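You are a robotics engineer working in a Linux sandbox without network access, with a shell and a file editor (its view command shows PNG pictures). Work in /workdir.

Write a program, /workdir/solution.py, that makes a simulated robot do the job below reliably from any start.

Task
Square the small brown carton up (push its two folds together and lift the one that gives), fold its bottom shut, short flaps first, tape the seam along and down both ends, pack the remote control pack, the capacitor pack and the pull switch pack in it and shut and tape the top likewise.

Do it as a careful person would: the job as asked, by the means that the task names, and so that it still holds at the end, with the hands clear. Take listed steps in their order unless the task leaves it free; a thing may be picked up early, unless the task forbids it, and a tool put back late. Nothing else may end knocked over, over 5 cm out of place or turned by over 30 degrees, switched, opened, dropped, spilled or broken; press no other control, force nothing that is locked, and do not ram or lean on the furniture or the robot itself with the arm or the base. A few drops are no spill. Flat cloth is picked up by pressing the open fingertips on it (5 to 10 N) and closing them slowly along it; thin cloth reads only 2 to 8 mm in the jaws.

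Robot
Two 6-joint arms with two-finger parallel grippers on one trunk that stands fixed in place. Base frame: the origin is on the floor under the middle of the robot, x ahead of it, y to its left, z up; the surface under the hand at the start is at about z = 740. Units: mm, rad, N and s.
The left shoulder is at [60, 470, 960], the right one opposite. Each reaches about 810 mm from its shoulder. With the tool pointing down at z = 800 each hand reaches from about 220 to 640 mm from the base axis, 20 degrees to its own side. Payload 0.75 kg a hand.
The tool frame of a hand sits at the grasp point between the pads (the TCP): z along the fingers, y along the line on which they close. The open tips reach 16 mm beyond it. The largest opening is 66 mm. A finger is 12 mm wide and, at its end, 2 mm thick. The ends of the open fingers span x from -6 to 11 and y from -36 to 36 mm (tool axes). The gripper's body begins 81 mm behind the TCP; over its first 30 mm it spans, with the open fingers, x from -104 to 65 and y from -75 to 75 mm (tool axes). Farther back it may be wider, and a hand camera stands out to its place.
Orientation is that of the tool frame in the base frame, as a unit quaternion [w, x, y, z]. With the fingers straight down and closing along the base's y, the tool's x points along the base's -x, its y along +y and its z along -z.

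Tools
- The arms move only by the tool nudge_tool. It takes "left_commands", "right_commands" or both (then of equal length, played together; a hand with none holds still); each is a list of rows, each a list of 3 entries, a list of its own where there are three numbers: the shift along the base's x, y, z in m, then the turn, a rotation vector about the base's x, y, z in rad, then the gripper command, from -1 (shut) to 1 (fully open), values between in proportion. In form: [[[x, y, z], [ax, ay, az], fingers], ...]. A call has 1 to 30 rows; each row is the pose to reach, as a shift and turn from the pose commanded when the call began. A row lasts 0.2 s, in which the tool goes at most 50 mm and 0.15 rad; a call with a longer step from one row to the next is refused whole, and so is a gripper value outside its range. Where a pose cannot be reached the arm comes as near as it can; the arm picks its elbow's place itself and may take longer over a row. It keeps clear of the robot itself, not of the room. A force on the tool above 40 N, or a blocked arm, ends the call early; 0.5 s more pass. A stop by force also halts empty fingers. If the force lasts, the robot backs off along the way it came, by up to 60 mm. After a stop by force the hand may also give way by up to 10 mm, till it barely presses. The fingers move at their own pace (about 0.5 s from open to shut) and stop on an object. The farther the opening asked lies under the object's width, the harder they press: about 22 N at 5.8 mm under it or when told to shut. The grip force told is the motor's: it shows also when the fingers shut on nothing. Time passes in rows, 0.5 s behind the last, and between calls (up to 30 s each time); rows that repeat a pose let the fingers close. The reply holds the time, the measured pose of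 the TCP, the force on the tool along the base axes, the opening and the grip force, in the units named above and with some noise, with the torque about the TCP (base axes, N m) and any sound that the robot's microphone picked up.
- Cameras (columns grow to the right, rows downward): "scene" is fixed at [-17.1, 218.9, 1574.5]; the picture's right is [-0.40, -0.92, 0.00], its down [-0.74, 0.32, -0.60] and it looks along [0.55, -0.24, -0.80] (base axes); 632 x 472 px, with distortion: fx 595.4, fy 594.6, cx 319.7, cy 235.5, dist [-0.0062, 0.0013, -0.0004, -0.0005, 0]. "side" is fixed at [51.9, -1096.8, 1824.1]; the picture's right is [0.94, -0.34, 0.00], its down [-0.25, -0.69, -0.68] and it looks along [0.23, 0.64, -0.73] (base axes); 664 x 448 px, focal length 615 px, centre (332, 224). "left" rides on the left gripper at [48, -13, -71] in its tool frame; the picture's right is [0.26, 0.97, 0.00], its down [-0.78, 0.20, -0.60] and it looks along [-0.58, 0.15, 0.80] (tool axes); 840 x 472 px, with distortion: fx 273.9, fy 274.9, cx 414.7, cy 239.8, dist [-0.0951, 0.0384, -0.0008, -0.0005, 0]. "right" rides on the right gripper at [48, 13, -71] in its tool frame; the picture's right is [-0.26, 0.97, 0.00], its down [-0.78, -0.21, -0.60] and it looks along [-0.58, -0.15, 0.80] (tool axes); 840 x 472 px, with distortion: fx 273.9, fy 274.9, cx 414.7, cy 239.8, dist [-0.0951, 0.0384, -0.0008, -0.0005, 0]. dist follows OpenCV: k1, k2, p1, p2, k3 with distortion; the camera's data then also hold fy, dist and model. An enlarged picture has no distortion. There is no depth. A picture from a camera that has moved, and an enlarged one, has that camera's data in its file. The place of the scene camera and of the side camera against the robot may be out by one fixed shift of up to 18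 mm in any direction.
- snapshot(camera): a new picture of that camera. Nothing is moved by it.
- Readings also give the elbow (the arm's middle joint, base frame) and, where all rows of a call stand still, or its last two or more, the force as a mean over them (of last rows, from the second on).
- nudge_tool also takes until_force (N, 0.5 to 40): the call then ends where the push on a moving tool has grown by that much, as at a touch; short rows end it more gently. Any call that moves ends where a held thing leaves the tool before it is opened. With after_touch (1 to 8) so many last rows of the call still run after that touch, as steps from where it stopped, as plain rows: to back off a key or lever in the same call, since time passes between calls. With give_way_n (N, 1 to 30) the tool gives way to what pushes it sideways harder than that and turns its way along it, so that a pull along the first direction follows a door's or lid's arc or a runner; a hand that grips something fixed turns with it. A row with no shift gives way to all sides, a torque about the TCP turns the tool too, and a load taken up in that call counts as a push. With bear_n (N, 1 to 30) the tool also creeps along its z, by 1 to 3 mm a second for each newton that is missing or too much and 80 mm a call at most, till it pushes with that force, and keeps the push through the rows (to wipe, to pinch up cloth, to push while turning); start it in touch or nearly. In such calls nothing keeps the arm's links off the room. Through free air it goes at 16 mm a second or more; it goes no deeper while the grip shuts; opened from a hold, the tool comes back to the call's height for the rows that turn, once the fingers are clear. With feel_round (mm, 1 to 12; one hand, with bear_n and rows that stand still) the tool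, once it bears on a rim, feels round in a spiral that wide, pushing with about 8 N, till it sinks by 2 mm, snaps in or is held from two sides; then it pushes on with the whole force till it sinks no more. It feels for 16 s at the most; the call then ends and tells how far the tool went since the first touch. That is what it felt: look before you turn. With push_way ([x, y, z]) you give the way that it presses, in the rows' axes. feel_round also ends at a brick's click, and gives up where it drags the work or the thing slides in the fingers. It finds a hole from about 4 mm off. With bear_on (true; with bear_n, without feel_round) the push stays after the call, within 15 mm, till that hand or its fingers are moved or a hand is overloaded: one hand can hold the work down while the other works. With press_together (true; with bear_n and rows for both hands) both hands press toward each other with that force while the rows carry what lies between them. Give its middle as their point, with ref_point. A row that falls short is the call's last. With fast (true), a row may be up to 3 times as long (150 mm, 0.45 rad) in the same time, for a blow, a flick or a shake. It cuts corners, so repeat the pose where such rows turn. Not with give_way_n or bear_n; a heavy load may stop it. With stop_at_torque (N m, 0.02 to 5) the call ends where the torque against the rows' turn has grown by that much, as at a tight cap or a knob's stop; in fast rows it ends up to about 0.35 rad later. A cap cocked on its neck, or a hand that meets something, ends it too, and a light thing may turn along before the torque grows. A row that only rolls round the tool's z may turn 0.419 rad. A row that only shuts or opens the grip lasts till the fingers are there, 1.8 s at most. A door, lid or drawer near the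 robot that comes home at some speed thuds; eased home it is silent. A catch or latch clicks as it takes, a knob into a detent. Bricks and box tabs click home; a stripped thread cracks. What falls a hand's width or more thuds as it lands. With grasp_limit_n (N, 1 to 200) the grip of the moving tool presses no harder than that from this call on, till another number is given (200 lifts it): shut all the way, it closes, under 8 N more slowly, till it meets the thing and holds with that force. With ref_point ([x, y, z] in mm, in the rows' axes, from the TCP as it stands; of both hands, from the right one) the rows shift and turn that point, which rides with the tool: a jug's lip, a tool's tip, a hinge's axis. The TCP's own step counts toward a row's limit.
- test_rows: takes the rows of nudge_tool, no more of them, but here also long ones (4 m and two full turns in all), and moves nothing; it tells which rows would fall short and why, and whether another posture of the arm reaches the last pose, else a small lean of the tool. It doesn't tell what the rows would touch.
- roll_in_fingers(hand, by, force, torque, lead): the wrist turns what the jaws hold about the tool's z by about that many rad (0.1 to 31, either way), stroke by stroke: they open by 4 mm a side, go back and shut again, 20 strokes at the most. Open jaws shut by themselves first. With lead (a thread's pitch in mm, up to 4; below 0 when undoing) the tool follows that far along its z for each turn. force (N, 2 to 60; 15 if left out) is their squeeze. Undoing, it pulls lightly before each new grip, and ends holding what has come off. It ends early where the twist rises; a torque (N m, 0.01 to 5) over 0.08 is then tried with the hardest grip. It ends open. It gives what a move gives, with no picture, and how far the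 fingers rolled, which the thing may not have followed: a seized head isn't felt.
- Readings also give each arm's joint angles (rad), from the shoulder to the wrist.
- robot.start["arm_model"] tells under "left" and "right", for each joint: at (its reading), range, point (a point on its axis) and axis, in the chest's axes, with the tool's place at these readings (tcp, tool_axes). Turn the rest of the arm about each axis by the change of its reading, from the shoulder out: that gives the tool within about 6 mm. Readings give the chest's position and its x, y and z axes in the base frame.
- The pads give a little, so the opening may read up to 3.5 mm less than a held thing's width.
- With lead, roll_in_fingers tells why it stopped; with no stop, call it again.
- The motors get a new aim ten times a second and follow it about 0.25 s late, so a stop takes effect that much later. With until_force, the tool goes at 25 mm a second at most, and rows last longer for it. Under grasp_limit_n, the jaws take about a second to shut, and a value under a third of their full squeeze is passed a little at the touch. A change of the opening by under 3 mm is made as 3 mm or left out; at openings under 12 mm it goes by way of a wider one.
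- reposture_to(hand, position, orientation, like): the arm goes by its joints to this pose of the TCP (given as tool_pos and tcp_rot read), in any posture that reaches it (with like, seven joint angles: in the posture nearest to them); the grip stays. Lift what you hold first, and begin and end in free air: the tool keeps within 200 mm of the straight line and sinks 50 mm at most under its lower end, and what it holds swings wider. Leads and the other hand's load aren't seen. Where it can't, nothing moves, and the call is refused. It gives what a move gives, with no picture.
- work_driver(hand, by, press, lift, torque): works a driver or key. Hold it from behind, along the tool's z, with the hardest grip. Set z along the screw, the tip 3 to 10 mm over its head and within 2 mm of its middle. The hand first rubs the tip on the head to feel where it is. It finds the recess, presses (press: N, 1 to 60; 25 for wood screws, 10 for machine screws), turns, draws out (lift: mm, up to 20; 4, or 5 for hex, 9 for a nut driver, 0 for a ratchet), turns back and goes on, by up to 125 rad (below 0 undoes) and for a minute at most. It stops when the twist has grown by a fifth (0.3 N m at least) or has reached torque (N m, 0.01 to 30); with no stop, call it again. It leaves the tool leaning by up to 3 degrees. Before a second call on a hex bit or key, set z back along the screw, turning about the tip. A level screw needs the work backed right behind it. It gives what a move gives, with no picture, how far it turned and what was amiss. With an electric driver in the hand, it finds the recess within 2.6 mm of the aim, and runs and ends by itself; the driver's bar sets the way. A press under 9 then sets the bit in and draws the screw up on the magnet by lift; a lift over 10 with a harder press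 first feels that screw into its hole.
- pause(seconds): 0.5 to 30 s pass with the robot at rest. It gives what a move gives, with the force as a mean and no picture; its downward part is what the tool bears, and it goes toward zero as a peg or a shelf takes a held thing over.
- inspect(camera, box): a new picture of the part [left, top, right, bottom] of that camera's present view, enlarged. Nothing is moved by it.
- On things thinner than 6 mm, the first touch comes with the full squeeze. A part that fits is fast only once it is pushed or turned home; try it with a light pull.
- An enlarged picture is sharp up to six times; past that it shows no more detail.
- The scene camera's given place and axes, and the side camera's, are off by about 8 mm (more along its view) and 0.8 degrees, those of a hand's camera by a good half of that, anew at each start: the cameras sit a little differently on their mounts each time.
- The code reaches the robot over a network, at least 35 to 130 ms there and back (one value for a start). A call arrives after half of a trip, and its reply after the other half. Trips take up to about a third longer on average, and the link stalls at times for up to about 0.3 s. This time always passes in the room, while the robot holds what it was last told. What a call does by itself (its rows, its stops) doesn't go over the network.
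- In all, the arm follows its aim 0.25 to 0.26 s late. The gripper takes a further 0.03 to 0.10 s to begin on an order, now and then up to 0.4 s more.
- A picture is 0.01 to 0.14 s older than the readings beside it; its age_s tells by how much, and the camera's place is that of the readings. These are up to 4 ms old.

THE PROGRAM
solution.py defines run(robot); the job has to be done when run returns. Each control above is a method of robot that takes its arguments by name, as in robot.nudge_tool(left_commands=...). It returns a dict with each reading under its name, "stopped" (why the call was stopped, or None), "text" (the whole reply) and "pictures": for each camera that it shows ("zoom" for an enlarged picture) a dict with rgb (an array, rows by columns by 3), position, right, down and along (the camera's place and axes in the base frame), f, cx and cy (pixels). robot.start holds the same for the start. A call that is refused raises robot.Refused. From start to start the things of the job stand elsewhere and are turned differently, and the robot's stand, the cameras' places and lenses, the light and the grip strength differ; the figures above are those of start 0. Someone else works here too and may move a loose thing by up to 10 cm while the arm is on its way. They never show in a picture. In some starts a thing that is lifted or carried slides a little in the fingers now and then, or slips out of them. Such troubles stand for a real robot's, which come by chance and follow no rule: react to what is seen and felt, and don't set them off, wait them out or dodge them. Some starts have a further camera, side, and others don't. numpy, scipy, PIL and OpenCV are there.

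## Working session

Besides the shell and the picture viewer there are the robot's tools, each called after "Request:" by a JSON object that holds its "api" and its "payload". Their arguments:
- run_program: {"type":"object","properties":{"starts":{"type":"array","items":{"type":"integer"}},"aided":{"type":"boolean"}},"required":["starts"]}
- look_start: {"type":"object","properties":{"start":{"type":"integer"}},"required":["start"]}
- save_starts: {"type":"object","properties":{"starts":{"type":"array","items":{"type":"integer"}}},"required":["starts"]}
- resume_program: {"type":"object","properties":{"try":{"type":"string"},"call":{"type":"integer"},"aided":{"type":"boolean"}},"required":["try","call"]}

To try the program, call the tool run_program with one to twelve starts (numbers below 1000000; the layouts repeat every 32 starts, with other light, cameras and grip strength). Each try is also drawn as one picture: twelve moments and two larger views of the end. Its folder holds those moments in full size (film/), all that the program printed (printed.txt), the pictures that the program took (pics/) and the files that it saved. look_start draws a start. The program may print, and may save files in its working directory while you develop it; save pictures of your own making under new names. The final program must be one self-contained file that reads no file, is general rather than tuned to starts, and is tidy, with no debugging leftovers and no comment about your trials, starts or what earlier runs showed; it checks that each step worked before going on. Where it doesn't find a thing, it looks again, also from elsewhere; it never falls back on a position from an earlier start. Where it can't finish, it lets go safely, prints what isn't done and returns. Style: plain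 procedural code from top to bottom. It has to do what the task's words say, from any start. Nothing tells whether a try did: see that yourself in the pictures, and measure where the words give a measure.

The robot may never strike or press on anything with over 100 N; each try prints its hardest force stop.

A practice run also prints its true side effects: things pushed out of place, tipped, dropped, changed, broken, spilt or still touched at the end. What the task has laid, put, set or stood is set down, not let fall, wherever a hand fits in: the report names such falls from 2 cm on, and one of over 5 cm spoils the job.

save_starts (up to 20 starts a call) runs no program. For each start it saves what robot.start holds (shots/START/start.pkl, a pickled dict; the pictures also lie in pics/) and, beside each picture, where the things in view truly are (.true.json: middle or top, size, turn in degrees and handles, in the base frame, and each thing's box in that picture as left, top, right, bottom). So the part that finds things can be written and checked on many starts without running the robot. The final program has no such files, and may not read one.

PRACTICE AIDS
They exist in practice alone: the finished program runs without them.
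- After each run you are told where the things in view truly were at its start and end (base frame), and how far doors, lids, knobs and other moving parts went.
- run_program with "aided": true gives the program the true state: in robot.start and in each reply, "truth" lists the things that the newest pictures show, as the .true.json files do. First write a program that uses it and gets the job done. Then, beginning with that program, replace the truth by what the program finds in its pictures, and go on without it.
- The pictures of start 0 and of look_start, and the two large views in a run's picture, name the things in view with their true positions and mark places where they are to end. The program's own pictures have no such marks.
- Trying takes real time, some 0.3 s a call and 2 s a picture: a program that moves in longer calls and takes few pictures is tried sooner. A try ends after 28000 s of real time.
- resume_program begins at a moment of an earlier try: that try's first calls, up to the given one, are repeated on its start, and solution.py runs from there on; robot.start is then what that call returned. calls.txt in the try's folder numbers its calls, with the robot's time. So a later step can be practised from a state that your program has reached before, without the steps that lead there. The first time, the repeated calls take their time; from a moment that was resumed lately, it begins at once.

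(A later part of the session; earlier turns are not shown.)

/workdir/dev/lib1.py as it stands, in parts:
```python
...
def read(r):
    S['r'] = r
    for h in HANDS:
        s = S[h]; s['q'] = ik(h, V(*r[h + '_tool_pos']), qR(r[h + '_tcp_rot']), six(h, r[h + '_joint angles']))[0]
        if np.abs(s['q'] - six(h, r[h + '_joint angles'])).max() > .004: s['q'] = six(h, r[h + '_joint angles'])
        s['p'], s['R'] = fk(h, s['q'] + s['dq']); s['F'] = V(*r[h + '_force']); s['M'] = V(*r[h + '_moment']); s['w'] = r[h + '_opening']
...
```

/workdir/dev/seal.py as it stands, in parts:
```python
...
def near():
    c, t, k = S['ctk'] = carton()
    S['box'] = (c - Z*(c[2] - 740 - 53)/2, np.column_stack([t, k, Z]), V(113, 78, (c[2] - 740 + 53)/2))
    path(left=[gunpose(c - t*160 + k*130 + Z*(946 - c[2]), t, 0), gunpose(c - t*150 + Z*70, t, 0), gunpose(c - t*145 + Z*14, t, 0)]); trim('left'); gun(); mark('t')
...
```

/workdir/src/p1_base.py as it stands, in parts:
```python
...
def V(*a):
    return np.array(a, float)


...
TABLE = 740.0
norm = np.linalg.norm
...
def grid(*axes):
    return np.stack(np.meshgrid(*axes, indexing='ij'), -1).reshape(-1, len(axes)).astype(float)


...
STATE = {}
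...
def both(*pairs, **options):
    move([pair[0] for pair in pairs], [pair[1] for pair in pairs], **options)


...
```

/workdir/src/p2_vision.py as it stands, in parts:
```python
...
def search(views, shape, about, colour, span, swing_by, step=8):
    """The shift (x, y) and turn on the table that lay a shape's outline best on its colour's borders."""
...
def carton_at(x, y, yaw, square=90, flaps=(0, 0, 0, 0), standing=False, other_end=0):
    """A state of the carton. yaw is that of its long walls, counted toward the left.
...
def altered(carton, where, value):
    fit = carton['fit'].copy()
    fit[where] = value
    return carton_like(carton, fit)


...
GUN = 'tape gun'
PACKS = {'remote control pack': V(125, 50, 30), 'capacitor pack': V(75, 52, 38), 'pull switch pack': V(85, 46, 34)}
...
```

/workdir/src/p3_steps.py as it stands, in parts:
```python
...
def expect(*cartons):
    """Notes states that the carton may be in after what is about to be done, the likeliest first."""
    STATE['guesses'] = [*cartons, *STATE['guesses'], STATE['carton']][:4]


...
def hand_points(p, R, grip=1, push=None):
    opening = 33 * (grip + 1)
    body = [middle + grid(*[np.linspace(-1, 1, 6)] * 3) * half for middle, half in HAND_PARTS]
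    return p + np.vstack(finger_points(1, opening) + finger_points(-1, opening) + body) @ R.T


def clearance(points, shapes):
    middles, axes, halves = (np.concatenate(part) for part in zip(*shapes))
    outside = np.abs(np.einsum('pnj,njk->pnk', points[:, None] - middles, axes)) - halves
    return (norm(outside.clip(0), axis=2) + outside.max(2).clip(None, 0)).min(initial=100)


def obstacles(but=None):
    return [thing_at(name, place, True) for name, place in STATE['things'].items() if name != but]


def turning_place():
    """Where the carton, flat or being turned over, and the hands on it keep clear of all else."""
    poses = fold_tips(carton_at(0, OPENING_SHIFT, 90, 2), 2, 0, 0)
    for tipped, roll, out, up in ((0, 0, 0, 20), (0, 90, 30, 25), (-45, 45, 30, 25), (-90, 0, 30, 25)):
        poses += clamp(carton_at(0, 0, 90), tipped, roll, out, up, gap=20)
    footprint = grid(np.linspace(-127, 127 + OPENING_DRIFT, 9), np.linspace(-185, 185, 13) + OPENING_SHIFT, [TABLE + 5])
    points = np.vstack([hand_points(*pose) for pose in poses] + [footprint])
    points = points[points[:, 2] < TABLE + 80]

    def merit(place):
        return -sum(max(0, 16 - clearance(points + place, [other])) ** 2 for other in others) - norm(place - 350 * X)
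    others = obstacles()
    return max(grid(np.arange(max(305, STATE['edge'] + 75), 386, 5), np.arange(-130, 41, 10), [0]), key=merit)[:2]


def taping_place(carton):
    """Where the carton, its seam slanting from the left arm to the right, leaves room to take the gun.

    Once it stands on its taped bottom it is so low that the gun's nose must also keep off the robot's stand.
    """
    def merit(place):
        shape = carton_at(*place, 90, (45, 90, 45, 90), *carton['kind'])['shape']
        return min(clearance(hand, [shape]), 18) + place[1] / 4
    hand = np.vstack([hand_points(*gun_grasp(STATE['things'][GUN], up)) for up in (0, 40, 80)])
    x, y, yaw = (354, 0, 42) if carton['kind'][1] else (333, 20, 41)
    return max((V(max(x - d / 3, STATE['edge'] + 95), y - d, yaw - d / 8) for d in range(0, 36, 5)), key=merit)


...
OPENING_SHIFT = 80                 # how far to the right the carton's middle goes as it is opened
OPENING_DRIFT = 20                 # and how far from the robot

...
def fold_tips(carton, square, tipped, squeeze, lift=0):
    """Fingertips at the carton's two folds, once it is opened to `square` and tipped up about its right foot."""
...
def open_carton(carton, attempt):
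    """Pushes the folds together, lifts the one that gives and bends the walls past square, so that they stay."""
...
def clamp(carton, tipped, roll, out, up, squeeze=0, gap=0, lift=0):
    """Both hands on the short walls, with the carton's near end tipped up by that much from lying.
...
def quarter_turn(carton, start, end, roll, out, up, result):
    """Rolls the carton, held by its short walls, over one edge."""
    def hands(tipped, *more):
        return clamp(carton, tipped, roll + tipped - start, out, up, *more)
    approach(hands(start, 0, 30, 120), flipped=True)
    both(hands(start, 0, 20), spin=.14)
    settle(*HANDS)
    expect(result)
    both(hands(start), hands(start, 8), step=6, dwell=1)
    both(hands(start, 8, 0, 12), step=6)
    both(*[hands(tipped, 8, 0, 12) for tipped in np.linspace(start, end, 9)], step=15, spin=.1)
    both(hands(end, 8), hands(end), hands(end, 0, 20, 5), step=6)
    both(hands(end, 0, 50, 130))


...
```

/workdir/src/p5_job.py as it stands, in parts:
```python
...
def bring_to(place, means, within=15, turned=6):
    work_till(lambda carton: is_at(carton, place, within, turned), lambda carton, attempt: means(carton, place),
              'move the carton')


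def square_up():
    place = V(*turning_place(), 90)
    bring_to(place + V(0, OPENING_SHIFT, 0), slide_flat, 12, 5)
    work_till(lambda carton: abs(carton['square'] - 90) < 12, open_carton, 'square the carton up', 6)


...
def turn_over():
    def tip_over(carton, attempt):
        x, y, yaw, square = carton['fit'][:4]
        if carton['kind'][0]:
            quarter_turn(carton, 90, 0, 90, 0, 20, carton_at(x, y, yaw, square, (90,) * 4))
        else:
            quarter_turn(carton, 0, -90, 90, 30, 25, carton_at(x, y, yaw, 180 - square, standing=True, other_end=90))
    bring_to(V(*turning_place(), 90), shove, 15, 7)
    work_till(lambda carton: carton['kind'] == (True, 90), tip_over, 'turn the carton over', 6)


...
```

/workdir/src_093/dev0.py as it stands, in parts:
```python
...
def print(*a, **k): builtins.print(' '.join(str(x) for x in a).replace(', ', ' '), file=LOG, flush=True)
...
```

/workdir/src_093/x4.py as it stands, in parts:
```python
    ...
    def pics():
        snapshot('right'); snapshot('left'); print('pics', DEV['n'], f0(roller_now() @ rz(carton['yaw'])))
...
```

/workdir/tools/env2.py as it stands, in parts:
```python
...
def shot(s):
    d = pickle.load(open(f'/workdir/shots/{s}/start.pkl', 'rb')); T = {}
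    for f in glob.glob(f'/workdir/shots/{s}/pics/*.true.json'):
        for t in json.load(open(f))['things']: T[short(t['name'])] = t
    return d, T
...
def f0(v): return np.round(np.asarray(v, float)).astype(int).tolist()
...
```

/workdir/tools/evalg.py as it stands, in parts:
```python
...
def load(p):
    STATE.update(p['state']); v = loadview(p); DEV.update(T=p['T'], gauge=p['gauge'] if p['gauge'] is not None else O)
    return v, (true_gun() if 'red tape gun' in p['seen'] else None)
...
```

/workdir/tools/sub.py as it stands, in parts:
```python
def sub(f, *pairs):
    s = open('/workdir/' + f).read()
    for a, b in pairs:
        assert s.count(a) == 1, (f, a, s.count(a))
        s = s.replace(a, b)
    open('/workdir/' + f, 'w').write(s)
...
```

View /workdir/view/a.png

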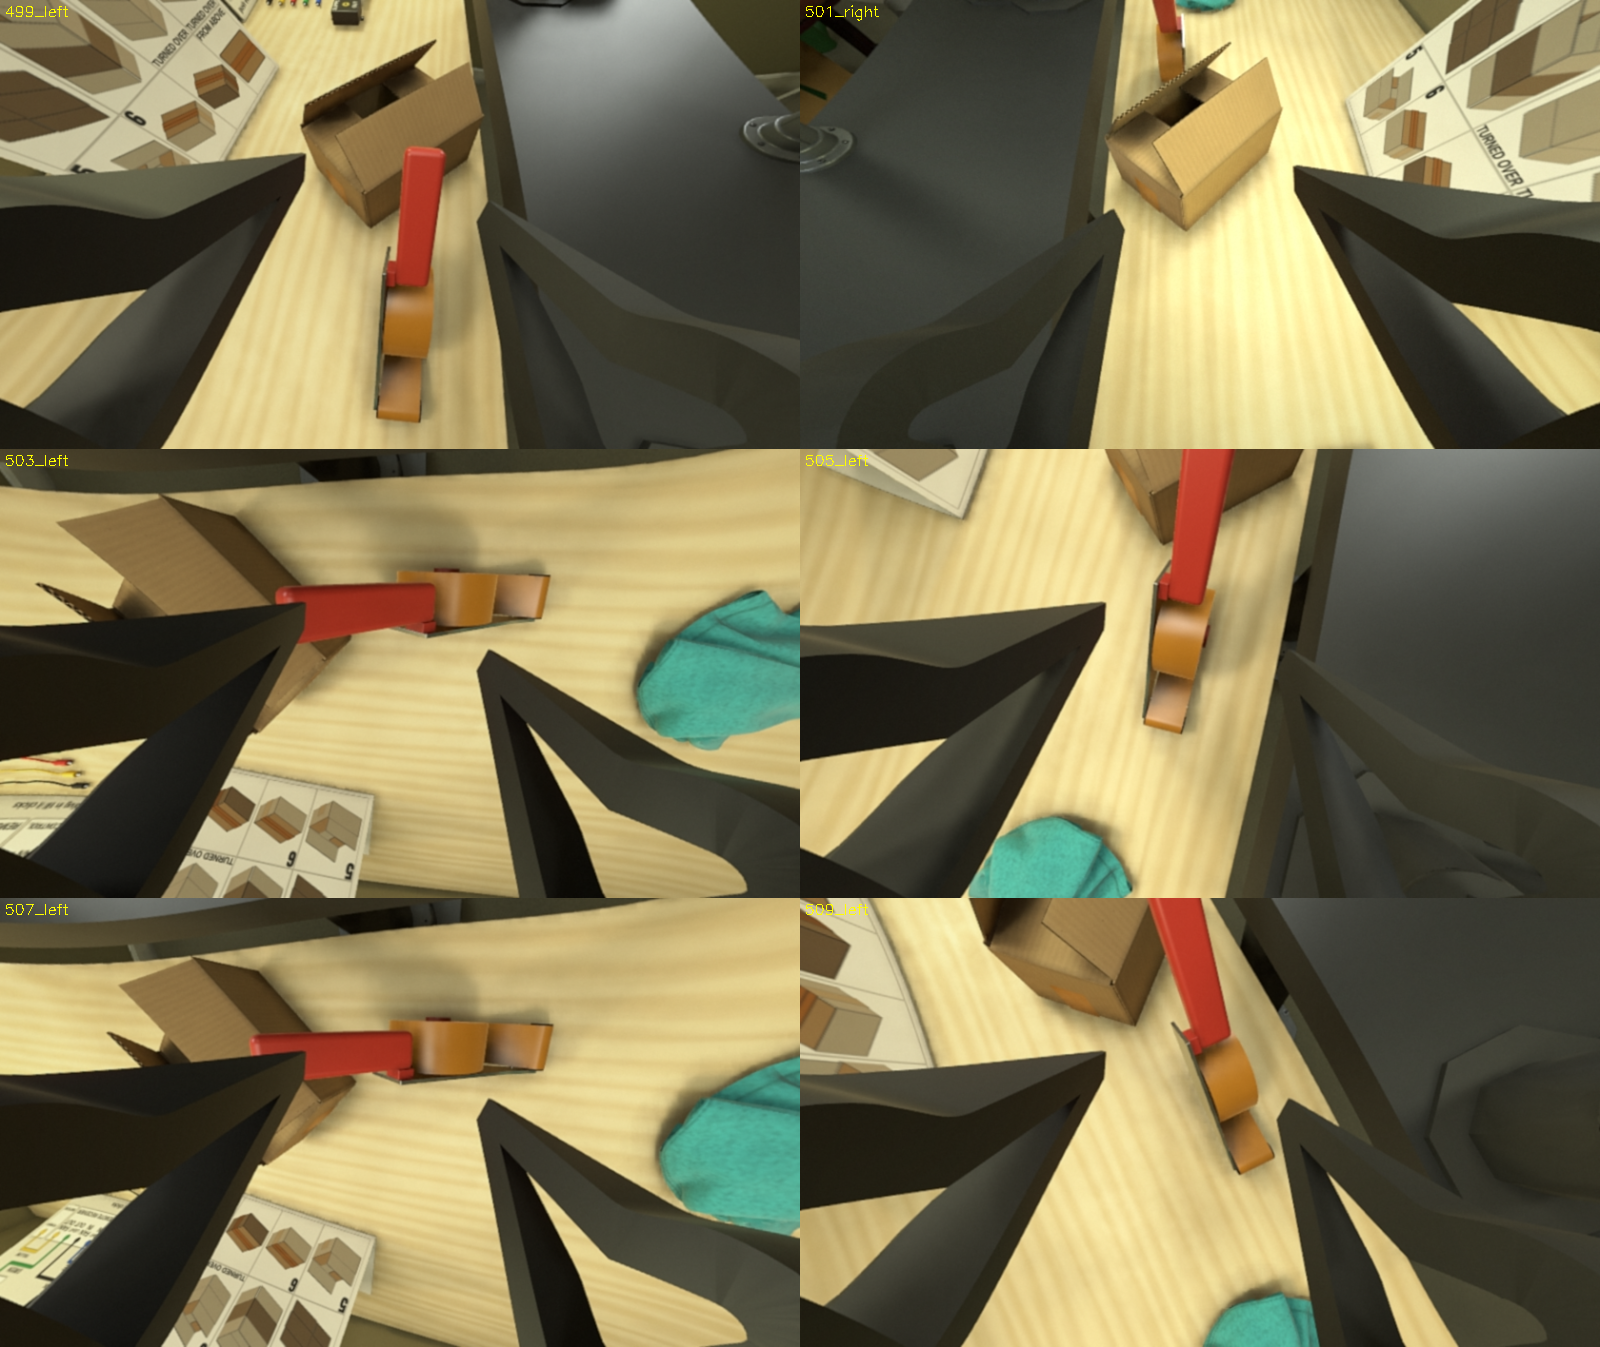

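View /workdir/view/b.png

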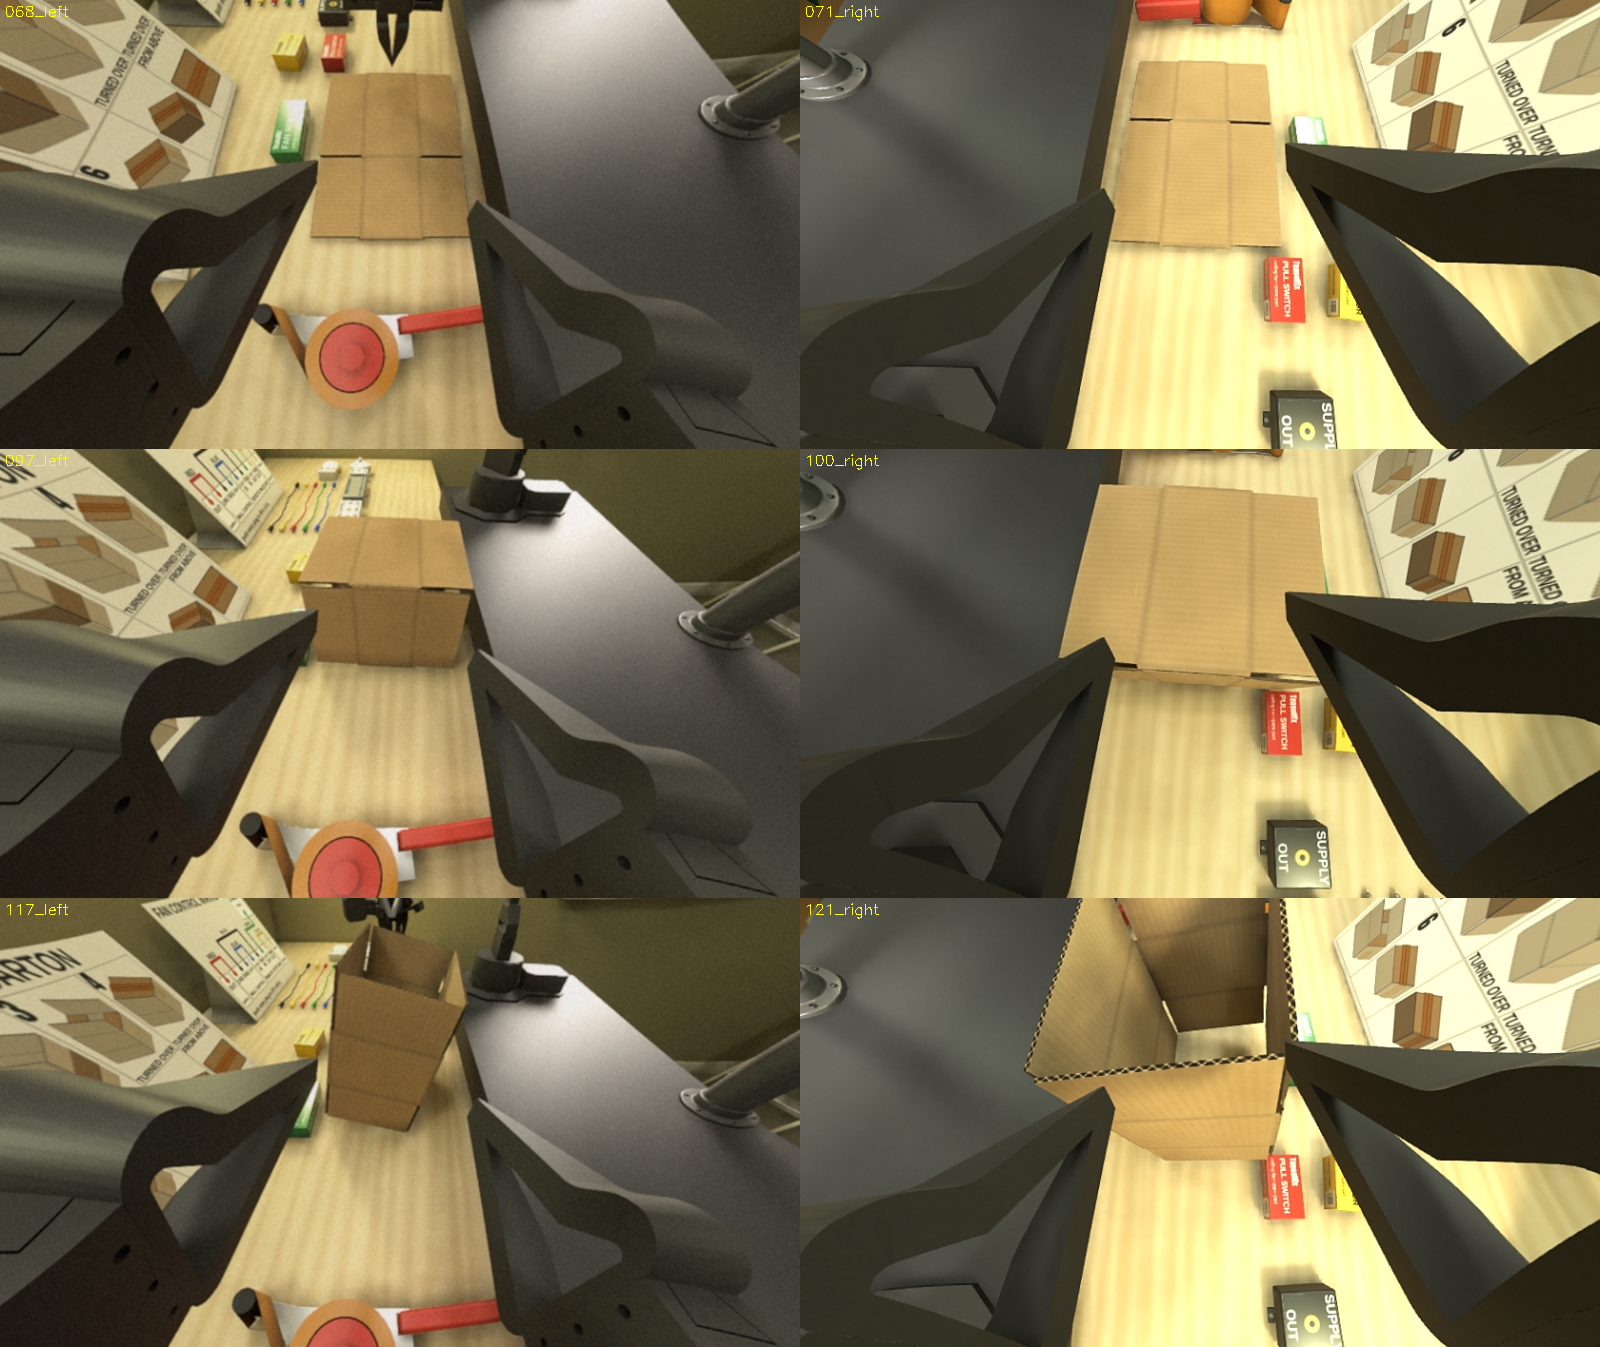

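```bash
cd /workdir && cat > /tmp/a.py <<'EOF'
exec(open('/workdir/tools/env2.py').read())
import re
rows=[]
for d in sorted(glob.glob('runs/0[89]*')):
    try: L=open(d+'/log.txt').read()
    except: continue
    m=re.search(r'slide_flat call \d+ t \d+ \[(.*?)\]\n\s+carton \[(.*?)\].*\n\d+ open_carton.*\n\s+carton \[(.*?)\].*\n\d+ quarter_turn.*\n\s+carton \[(.*?)\]',L)
    if not m: continue
    a,b,c,e=[V(*map(float,x.split()))[:3] for x in m.groups()]; a=a-V(0,80,0)
    s=int(d.split('start')[1]); print(s%32,f0(a),'slid',f0(b-a-V(0,80,0)),'open',f0(c-a),'stand',f0(e-a))
    rows.append(np.r_[b-a-V(0,80,0),c-a,e-a])
rows=np.array(rows); print(rows.mean(0),rows.std(0),sep='\n')
EOF
python3 /tmp/a.py; sed -n 1,200p tools/dry2.py
```

```text
1 [340, -70, 90] slid [3, -7, 3] open [29, -10, 1] stand [32, -8, 2]
13 [355, -90, 90] slid [4, 0, 2] open [19, -6, -1] stand [24, -5, -2]
20 [350, 0, 90] slid [9, 5, 1] open [21, -3, -1] stand [27, -3, -3]
23 [345, -100, 90] slid [4, 2, 0] open [19, -5, -3] stand [21, -4, -2]
4 [350, -60, 90] slid [8, -3, 0] open [21, -7, -3] stand [23, -5, -3]
8 [325, -20, 90] slid [6, -2, 0] open [15, -9, -1] stand [18, -8, -3]
9 [350, -30, 90] slid [1, 2, 1] open [8, -3, 0] stand [11, -3, 0]
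10 [350, -10, 90] slid [2, -1, 1] open [15, -10, -1] stand [18, -10, -1]
12 [350, 0, 90] slid [4, -1, 0] open [17, -8, -2] stand [22, -8, -1]
16 [325, 0, 90] slid [6, -3, 0] open [19, -9, -2] stand [22, -9, -1]
18 [366, -60, 90] slid [3, -6, 1] open [12, -3, 3] stand [16, -5, 4]
21 [328, -20, 90] slid [4, -1, 0] open [17, -7, -1] stand [18, -9, 1]
22 [350, -20, 90] slid [4, -1, -1] open [15, -8, -3] stand [18, -7, -4]
10 [350, 0, 90] slid [9, -1, 0] open [19, -10, -2] stand [25, -10, -1]
23 [340, -100, 90] slid [5, 2, 0] open [10, -1, -3] stand [11, 0, -3]
0 [363, -50, 90] slid [4, -4, 2] open [19, -9, -1] stand [22, -9, 0]
2 [350, -120, 90] slid [4, 1, 1] open [22, -2, -2] stand [23, -2, -2]
21 [328, -20, 90] slid [4, 0, 1] open [16, -6, 1] stand [18, -7, 1]
6 [305, -20, 90] slid [2, -5, -1] open [9, -11, -4] stand [20, -11, -4]
11 [350, 10, 90] slid [4, 4, 1] open [18, -6, 0] stand [22, -6, 0]
14 [305, -40, 90] slid [1, 3, -1] open [9, -4, -4] stand [84, -5, -2]
15 [350, -110, 90] slid [5, -2, 1] open [19, -11, -2] stand [20, -10, -3]
17 [355, -30, 90] slid [1, 1, 0] open [12, -8, -2] stand [15, -7, -3]
19 [356, -20, 90] slid [3, 1, 2] open [15, -4, 1] stand [18, -4, 1]
[ 4.17 -0.67  0.58 16.46 -6.67 -1.33 22.83 -6.46 -1.21]
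[ 2.17  2.97  1.    4.76  2.92  1.67 13.54  2.83  1.98]
"""dry run of src/p*.py over the layouts: worst reach / clearances per call site"""
import sys, traceback, collections
exec(open('/workdir/tools/env2.py').read()); exec(open('/workdir/tools/body.py').read())
HP = {}
def body(h, a, w, tips=True):
    p, R, J, pts = forward(h, a); k = (h, round(w), tips)
    if k not in HP: HP[k] = handpts(h, w, tips)
    P = [p + HP[k] @ R.T, tube(pts[2], pts[3], 36), tube(pts[0], pts[2], 42)]
    if h == 'left' and 'gun' in STATE: P.append(p + (STATE['gun'][0] + GUNPTS @ STATE['gun'][1].T) @ R.T)
    return np.vstack(P)
WORST = collections.OrderedDict(); CUR = {}
def site():
    f = sys._getframe(2); out = []
    while f:
        n = f.f_code.co_filename
        if 'src/p' in n and 'p1_' not in n and f.f_code.co_name not in ('look_from', 'approach', 'work_till', '<lambda>', '<listcomp>', 'bring_to', 'run', 'roll', 'against'): out.append('%s:%d' % (f.f_code.co_name, f.f_lineno))
        f = f.f_back
    return ' < '.join(out[:2])
def note(s, k, v):
    w = WORST.setdefault(s, {})
    if k not in w or v < w[k][0]: w[k] = (v, CUR['s'])
def check(s, seqs, free):
    n = len(next(iter(seqs.values()))); others = obstacles(GUN if 'gun' in STATE or 'take_gun:5' in s else CUR.get('pack') if s.startswith('pack:') else None) + [CUR['leaf']]
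    cart = (STATE['guesses'] or [STATE['carton']])[0]['shape']
    for i in sorted(set(np.linspace(0, n-1, min(n, 12 if free else 7)).astype(int))):
        A = {h: seqs[h][i] if h in seqs else ARM[h]['aim'] for h in HANDS}
        P = {h: body(h, A[h], ARM[h]['opening']) for h in HANDS}
        note(s, 'gap', gap(P['left'][::2], P['right'][::2]))
        for h in seqs:
            q = P[h]; a = A[h]; p, R, J, pts = forward(h, a); st = q[(q[:, 0] < 174) & (abs(q[:, 1]) < 330)]
            if not s.startswith('put_gun_back'): note(s, 'tab', q[:, 2].min() - 740)
            if len(st): note(s, 'stand', st[:, 2].min() - 833)
            if pts[3][0] < 200 and abs(pts[3][1]) < 380: note(s, 'wristz', pts[3][2] - 935)
            note(s, h[0] + 'D', 600 - norm(pts[3] - pts[0]))
            if not free: note(s, h[0] + 'J5', abs(np.degrees(a[4])))
            note(s, h[0] + 'lim', np.degrees(min((a - JOINT_MIN)[[0,1,3,4,5]].min(), (JOINT_MAX - a).min())))
            low = q[q[:, 2] < 1020]
            if len(low):
                if 'why' in pat and any(x in s for x in pat):
                    for nm, sh in [('cart', cart)] + [('thing%d' % j, o) for j, o in enumerate(others)]:
                        for b in range(len(sh[0])):
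                            out = np.abs((low - sh[0][b]) @ sh[1][b]) - sh[2][b]; dd = norm(out.clip(0), axis=1) + out.max(1).clip(None, 0); j = dd.argmin()
                            if dd[j] < 4: print(CUR['s'], s, CUR.get('pack'), h, 'row', i, nm, b, 'd %.1f' % dd[j], 'tool', ((low[j] - p) @ R).round(), 'at', low[j].round(), 'carton', STATE['carton']['fit'][:3].round())
                note(s, 'things', clearance(low, others)); note(s, 'CART' if free else 'cart', clearance(low, [cart]))
def land(h, a, **k):
    set_aim(h, a, **k); ARM[h].update(read=a, p=ARM[h]['aim_p'], R=ARM[h]['aim_R'])
def play(rows, **o):
    s = site(); check(s, {h: [r[0] for r in rows[h]] for h in rows}, False); CUR['t'] += .2*len(next(iter(rows.values()))) + .8
    for h in rows:
        a, g, push = rows[h][-1]; land(h, a, grip=g, push=push); ARM[h]['opening'] = 33*(g+1)
        if g == -1 and ('take_gun' in s or 'gun' in STATE and h == 'left'): ARM[h]['opening'] = 18
        if g == -1 and s.startswith('pack:'): ARM[h]['opening'] = 49
    if 'tape_' in s or 'against' in s: STATE['heard'] += 'rip' + (' snap' if 'gun' in STATE and CUR.setdefault('rt', 0) > 17 else ''); CUR['rt'] = CUR.get('rt', 0) + 1
    else: CUR['rt'] = 0
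def reposture(h, a, trail):
    a0 = ARM[h].get('aim', a)
    if 'carton' in STATE: check(site(), {h: [a0 + (a - a0)*u for u in np.linspace(0, 1, 12)]}, True)
    CUR['t'] += 1.5 + np.abs(a - a0).max()
    land(h, a, command=tool(h, a), trail=trail, trim=np.zeros(6), push=O); return {'stopped': None}
def wait(t): CUR['t'] += t
def snapshot(h): CUR['t'] += .3; CUR['pics'] += 1; return None
DX = V(*eval(os.environ.get('DX', '0,0,0')))
def fit_carton(views, guesses):
    g = guesses[0]
    if CUR.pop('dragged', 0) and g['yaw'] < 60: g = altered(g, slice(3), g['fit'][:3] + DX)
    return g, 1
_drag = drag
def drag(c, place):
    _drag(c, place); CUR['dragged'] = 1
    if place[2] < 60: CUR['log'] += ' T%s' % place.round().astype(int)
def fit_gun(views, guess, *a): return STATE['things'][GUN]
def fit_pack(name, views, guess, *a): return STATE['things'][name]
def back_off(): raise
def see_gun_in_hand(): carry_gun(*gun_in_hand(48, V(-51, -17, -12.5)))
def taped_points(views, carton, points): return np.ones(len(points), bool)
def shows_pack(*a): return True
_look_from = look_from
def look_from(*a):
    r = _look_from(*a)
    if not r: print('no look', CUR['s'], sys._getframe(1).f_code.co_name, a[0], a[1].round(), a[2].round())
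    return r
_pack = pack
def pack(name, carton): CUR['log'] += ' %s%s' % (carton['fit'][:2].round().astype(int), np.round(best_grasp(name, carton)[0])) + '%s%d/%d/%d/%d' % (best_grasp(name, carton)[1][0], *best_grasp(name, carton)[2:]); CUR['pack'] = name; _pack(name, carton)
_view_of = view_of
def survey():
    d, T = CUR['shot']; th = {GUN: T.get('red tape gun', shot(25)[1]['red tape gun'] if CUR['s'] > 23 else dict(centre=[410, 380], yaw=10)), **{n: T[n] for n in PACKS}}
    STATE.update(carton=carton_at(*flat_truth(T), 2), guesses=[], edge=CUR['edge'], things={n: V(*t['centre'][:2], t['yaw'], 0) for n, t in th.items()})
    L = [t for n, t in T.items() if 'leaflet' in n or 'easel' in n]
    CUR['leaf'] = (V(*(L[0]['centre'] if L else (STATE['things']['remote control pack'][0] + 175, STATE['things']['remote control pack'][1] + 70, 873)))[None], (rz(L[0]['yaw'] + 90 if L else 0) @ ry(36))[None], V(3, 210, 164)[None])
    for h in HANDS: park(h)
    return True
class Rb:
    class Refused(Exception): pass
args = [a for a in sys.argv[1:] if a.isdigit()]; pat = [a for a in sys.argv[1:] if not a.isdigit()]
for s in [int(a) for a in args] or range(25):
    CUR.update(s=s, shot=shot(s), t=0, pics=0, log='', edge=200); Rb.start = CUR['shot'][0]
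    try: run(Rb)
    except Exception as e:
        tb = traceback.extract_tb(e.__traceback__); print(s, 'FAIL', repr(e)[:150], ' '.join('%s:%d' % (f.name, f.lineno) for f in tb[-7:]))
    if args: print(s, 'time', round(CUR['t']), 'pics', CUR['pics'], 'turn', turning_place() if 0 else '', 'tape', CUR.get('tp'), CUR['log'])
LIM = dict(gap=25, tab=8, stand=15, wristz=0, lD=18, rD=18, lJ5=18, rJ5=18, llim=4, rlim=4, things=12, CART=15, cart=-1e9 if 'cart' not in pat else 3)
for s, w in WORST.items():
    bad = ['%s %.0f@%d' % (k, *v) for k, v in w.items() if v[0] < LIM[k]]
    if bad and (not [p for p in pat if p not in ('cart', 'why')] or any(p in s for p in pat)): print(s.ljust(44), ' '.join(bad))
```

```bash
cd /workdir && cat > /tmp/a.py <<'EOF'
exec(open('/workdir/tools/env2.py').read())
import re
edges={}
for d in sorted(glob.glob('runs/0[789]*')):
    try: L=open(d+'/log.txt').read()
    except: continue
    m=re.search(r'edge (\S+)',L); s=int(d.split('start')[1])%32
    if m and d>'runs/086': edges[min(s,24)]=float(m[1])
    elif m: edges.setdefault(min(s,24),float(m[1]))
edges[6]=180
def parts():
    a=fold_tips(carton_at(0, OPENING_SHIFT, 90, 2), 2, 0, 0); b=[]
    for tipped, roll, out, up in ((0, 0, 0, 20), (0, 90, 30, 25), (-45, 45, 30, 25), (-90, 0, 30, 25)):
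        b += clamp(carton_at(0, 0, 90), tipped, roll, out, up, gap=20)
    f=lambda P:(lambda q:q[q[:,2]<TABLE+80])(np.vstack([hand_points(*p) for p in P]))
    return dict(tips=f(a),clamp=f(b),flat=grid(np.linspace(-127,131,9),np.linspace(-105,265,13),[745]),open=grid(np.linspace(-111,143,9),np.linspace(-120,107,9),[745]))
PT=parts()
for s in range(25):
    d,T=shot(s)
    th = {GUN: T.get('red tape gun', dict(centre=[410, 380], yaw=10)), **{n: T[n] for n in PACKS}}
    STATE.update(edge=edges.get(s,200),things={n: V(*t['centre'][:2], t['yaw'], 0) for n, t in th.items()})
    p=turning_place(); out=[]
    for k,pts in PT.items():
        for n,o in zip(STATE['things'],obstacles()):
            c=clearance(pts+np.r_[p,0],[o])
            if c<22: out.append('%s/%s %.0f'%(k,n[:4],c))
    print(s,'edge %.0f'%STATE['edge'],f0(p),out)
EOF
python3 /tmp/a.py
```

```text
0 edge 243 [358, -50] ['tips/tape 11']
1 edge 189 [335, -70] ['tips/tape 10', 'clamp/pull 19']
2 edge 189 [350, -110] ['tips/tape 10']
3 edge 237 [352, -30] ['tips/tape 14']
4 edge 189 [350, -60] ['tips/tape 10', 'clamp/pull 16']
5 edge 165 [315, -110] ['tips/tape 15', 'flat/pull 14', 'open/pull -2']
6 edge 180 [305, -50] ['tips/tape 11', 'flat/pull 12', 'open/pull 2']
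7 edge 192 [350, 0] ['tips/tape 10', 'flat/pull 13', 'open/pull 1']
8 edge 186 [325, -20] ['tips/tape 13', 'clamp/pull 19']
9 edge 192 [350, -20] ['tips/tape 10']
10 edge 195 [350, 0] ['tips/tape 14']
11 edge 240 [350, 10] ['flat/pull 19', 'open/pull 2']
12 edge 201 [350, -30] ['tips/tape 18', 'clamp/pull 20']
13 edge 195 [355, -90] ['tips/tape 10']
14 edge 165 [305, -70] ['tips/tape 16', 'flat/pull 14', 'open/remo 19', 'open/pull -1']
15 edge 195 [360, -100] ['tips/tape 10']
16 edge 195 [320, -30] ['tips/tape 14', 'open/pull 21']
17 edge 192 [360, -30] ['tips/tape 16', 'clamp/pull 18', 'open/pull 18']
18 edge 234 [369, -60] ['tips/tape 10']
19 edge 246 [356, -20] ['tips/tape 12']
20 edge 240 [345, 0] []
21 edge 243 [328, -20] ['tips/tape 12']
22 edge 189 [350, -20] ['tips/tape 10', 'clamp/pull 17']
23 edge 189 [330, -100] ['tips/tape 13']
24 edge 195 [350, -30] ['tips/tape 18']
```

```bash
cd /workdir && python3 - <<'EOF'
exec(open('/workdir/tools/sub.py').read())
s=open('src/p3_steps.py').read()
a=s.index('def turning_place('); b=s.index('def taping_place(')
new='''def turning_points():
    """Points of the carton and of the hands on it, as it is turned over at the base's origin."""
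    holds = (0, 0, 0, 20), (0, 90, 30, 25), (-45, 45, 30, 25), (-90, 0, 30, 25)
    hands = [hand_points(*pose) for hold in holds for pose in clamp(carton_at(0, 0, 90), *hold, gap=20)]
    return np.vstack(hands + [grid(np.linspace(-127, 132, 14), np.linspace(-118, 118, 13), [TABLE + 5])])


def opening_points():
    """Points of the flat carton and of the hands on it, and those of standing it up, which follows."""
    hands = [hand_points(*pose) for pose in fold_tips(carton_at(0, OPENING_SHIFT, 90, 2), 2, 0, 0)]
    flat = grid(np.linspace(-127, 131, 14), np.linspace(-185, 185, 19) + OPENING_SHIFT, [TABLE + 5])
    return np.vstack(hands + [flat, turning_points() + X * OPENING_DRIFT])


def roomiest(points, places=None, liked=V(350, 0, 0)):
    """The place (x, y) from which these points keep clear of all things, and that is near the one liked."""
    def merit(place):
        return -sum(max(0, 16 - clearance(points + place, [other])) ** 2 for other in others) - norm(place - liked)
    points, others = points[points[:, 2] < TABLE + 80], obstacles()
    if places is None:
        places = grid(np.arange(max(305, STATE['edge'] + 75), 386, 5), np.arange(-130, 41, 5), [0])
    return max(places, key=merit)[:2]


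'''
open('src/p3_steps.py','w').write(s[:a]+new+s[b:])
sub('src/p3_steps.py',
("OPENING_DRIFT = 20 ","OPENING_DRIFT = 16 "),
('''    """Rolls the carton, held by its short walls, over one edge."""
    def hands(tipped, *more):
        return clamp(carton, tipped, roll + tipped - start, out, up, *more)
''','''    """Rolls the carton, held by its short walls, over one edge; it goes a little aside first if things lie near."""
    def hands(tipped, *more):
        return clamp(carton, tipped, roll + tipped - start, out, up, *more)
    here = V(*carton['fit'][:2], 0)
    place = roomiest(turning_points(), here + grid([0], np.arange(-30, 31, 5), [0]), here)
'''),
('''    expect(result)
    both(hands(start), hands(start, 8), step=6, dwell=1)
    both(hands(start, 8, 0, 12), step=6)
''','''    expect(altered(result, slice(2), place))
    both(hands(start), hands(start, 8), step=6, dwell=1)
    carton = altered(carton, slice(2), place)
    both(hands(start, 8, 0, 12), step=6)
'''))
sub('src/p5_job.py',("place = V(*turning_place(), 90)","place = V(*roomiest(opening_points()), 90)"),
("bring_to(V(*turning_place(), 90), shove, 15, 7)","bring_to(V(*roomiest(turning_points()), 90), shove, 15, 7)"))
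EOF
sed -i 's/p=turning_place(); out=\[\]/p=roomiest(opening_points()); out=[f0(roomiest(turning_points()))]/' /tmp/a.py; time python3 /tmp/a.py
python3 - <<'EOF'
import glob,re,pickle
for d in sorted(glob.glob('/workdir/runs/0[789]*')):
    try: L=open(d+'/log.txt').read().split('\n')
    except: continue
    step=None; P=None
    for l in L:
        m=re.match(r'\d+ ([a-z_]+) call (\d+)',l)
        if m: step=m[1],int(m[2])
        m=re.search(r'STOP (\d+) .*left hand.*held thing left',l)
        if m and step[0]!='pack':
            P=P or pickle.load(open(d+'/pics.pkl','rb')); n=int(m[1])
            q=[p for p in P if p['n']>n+3 and 'red tape gun' in p['seen']]
            g=q[0]['T']['red tape gun'] if q else None
            print(d.split('/')[-1],step[0],'+%d'%(n-step[1]),g and ([round(x) for x in g['centre']],round(g['yaw']),round(g['tilt'])))
EOF
```

```text
0 edge 243 [358, -50] [[343, -15], 'tips/tape 11']
1 edge 189 [320, -75] [[345, -25], 'tips/tape 10']
2 edge 189 [350, -110] [[370, -55], 'tips/tape 10']
3 edge 237 [352, -30] [[347, -5], 'tips/tape 14']
4 edge 189 [335, -65] [[345, -15], 'tips/tape 10']
5 edge 165 [315, -100] [[325, -20], 'tips/tape 6', 'open/remo 22', 'open/pull 8']
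6 edge 180 [305, -30] [[315, 0], 'tips/tape 9', 'open/pull 21']
7 edge 192 [340, 15] [[350, 15], 'tips/tape 10', 'open/pull 14']
8 edge 186 [310, -20] [[325, 0], 'tips/tape 13']
9 edge 192 [350, -25] [[350, 0], 'tips/tape 10']
10 edge 195 [350, -5] [[350, 0], 'tips/tape 18']
11 edge 240 [355, 20] [[340, 0], 'open/pull 12']
12 edge 201 [335, -30] [[350, 0], 'tips/tape 16']
13 edge 195 [335, -95] [[350, -65], 'tips/tape 13']
14 edge 165 [305, -20] [[320, -5], 'tips/tape 6', 'open/remo 19']
15 edge 195 [360, -100] [[345, -60], 'tips/tape 10']
16 edge 195 [320, -35] [[335, 0], 'tips/tape 18', 'open/pull 21']
17 edge 192 [340, -35] [[350, 0], 'tips/tape 16', 'open/pull 13']
18 edge 234 [369, -60] [[349, -15], 'tips/tape 10']
19 edge 246 [356, -20] [[351, 0], 'tips/tape 12']
20 edge 240 [345, 0] [[350, 0]]
21 edge 243 [328, -20] [[348, 0], 'tips/tape 12']
22 edge 189 [335, -25] [[345, 0], 'tips/tape 10']
23 edge 189 [330, -100] [[325, -65], 'tips/tape 13']
24 edge 195 [350, -25] [[350, 0], 'tips/tape 14']
077_start19 run_tape +1 ([226, 149, 769], 101, 132)
077_start6 put_gun_back +2 ([285, 238, 767], 62, 176)
079_start2 run_tape +1 ([223, 202, 767], 84, 176)
091_start74 take_gun +12 ([399, 383, 769], 22, 0)
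091_start74 put_gun_back +3 ([475, 146, 769], 95, 0)
091_start74 fetch_gun +8 ([565, 467, 767], 11, 174)
092_start34 take_gun +11 ([408, 280, 769], 26, 0)
092_start38 put_gun_back +3 None
092_start53 put_gun_back +3 ([377, 181, 827], 79, 90)
real	0m45.935s
user	0m45.396s
sys	0m0.137s
```

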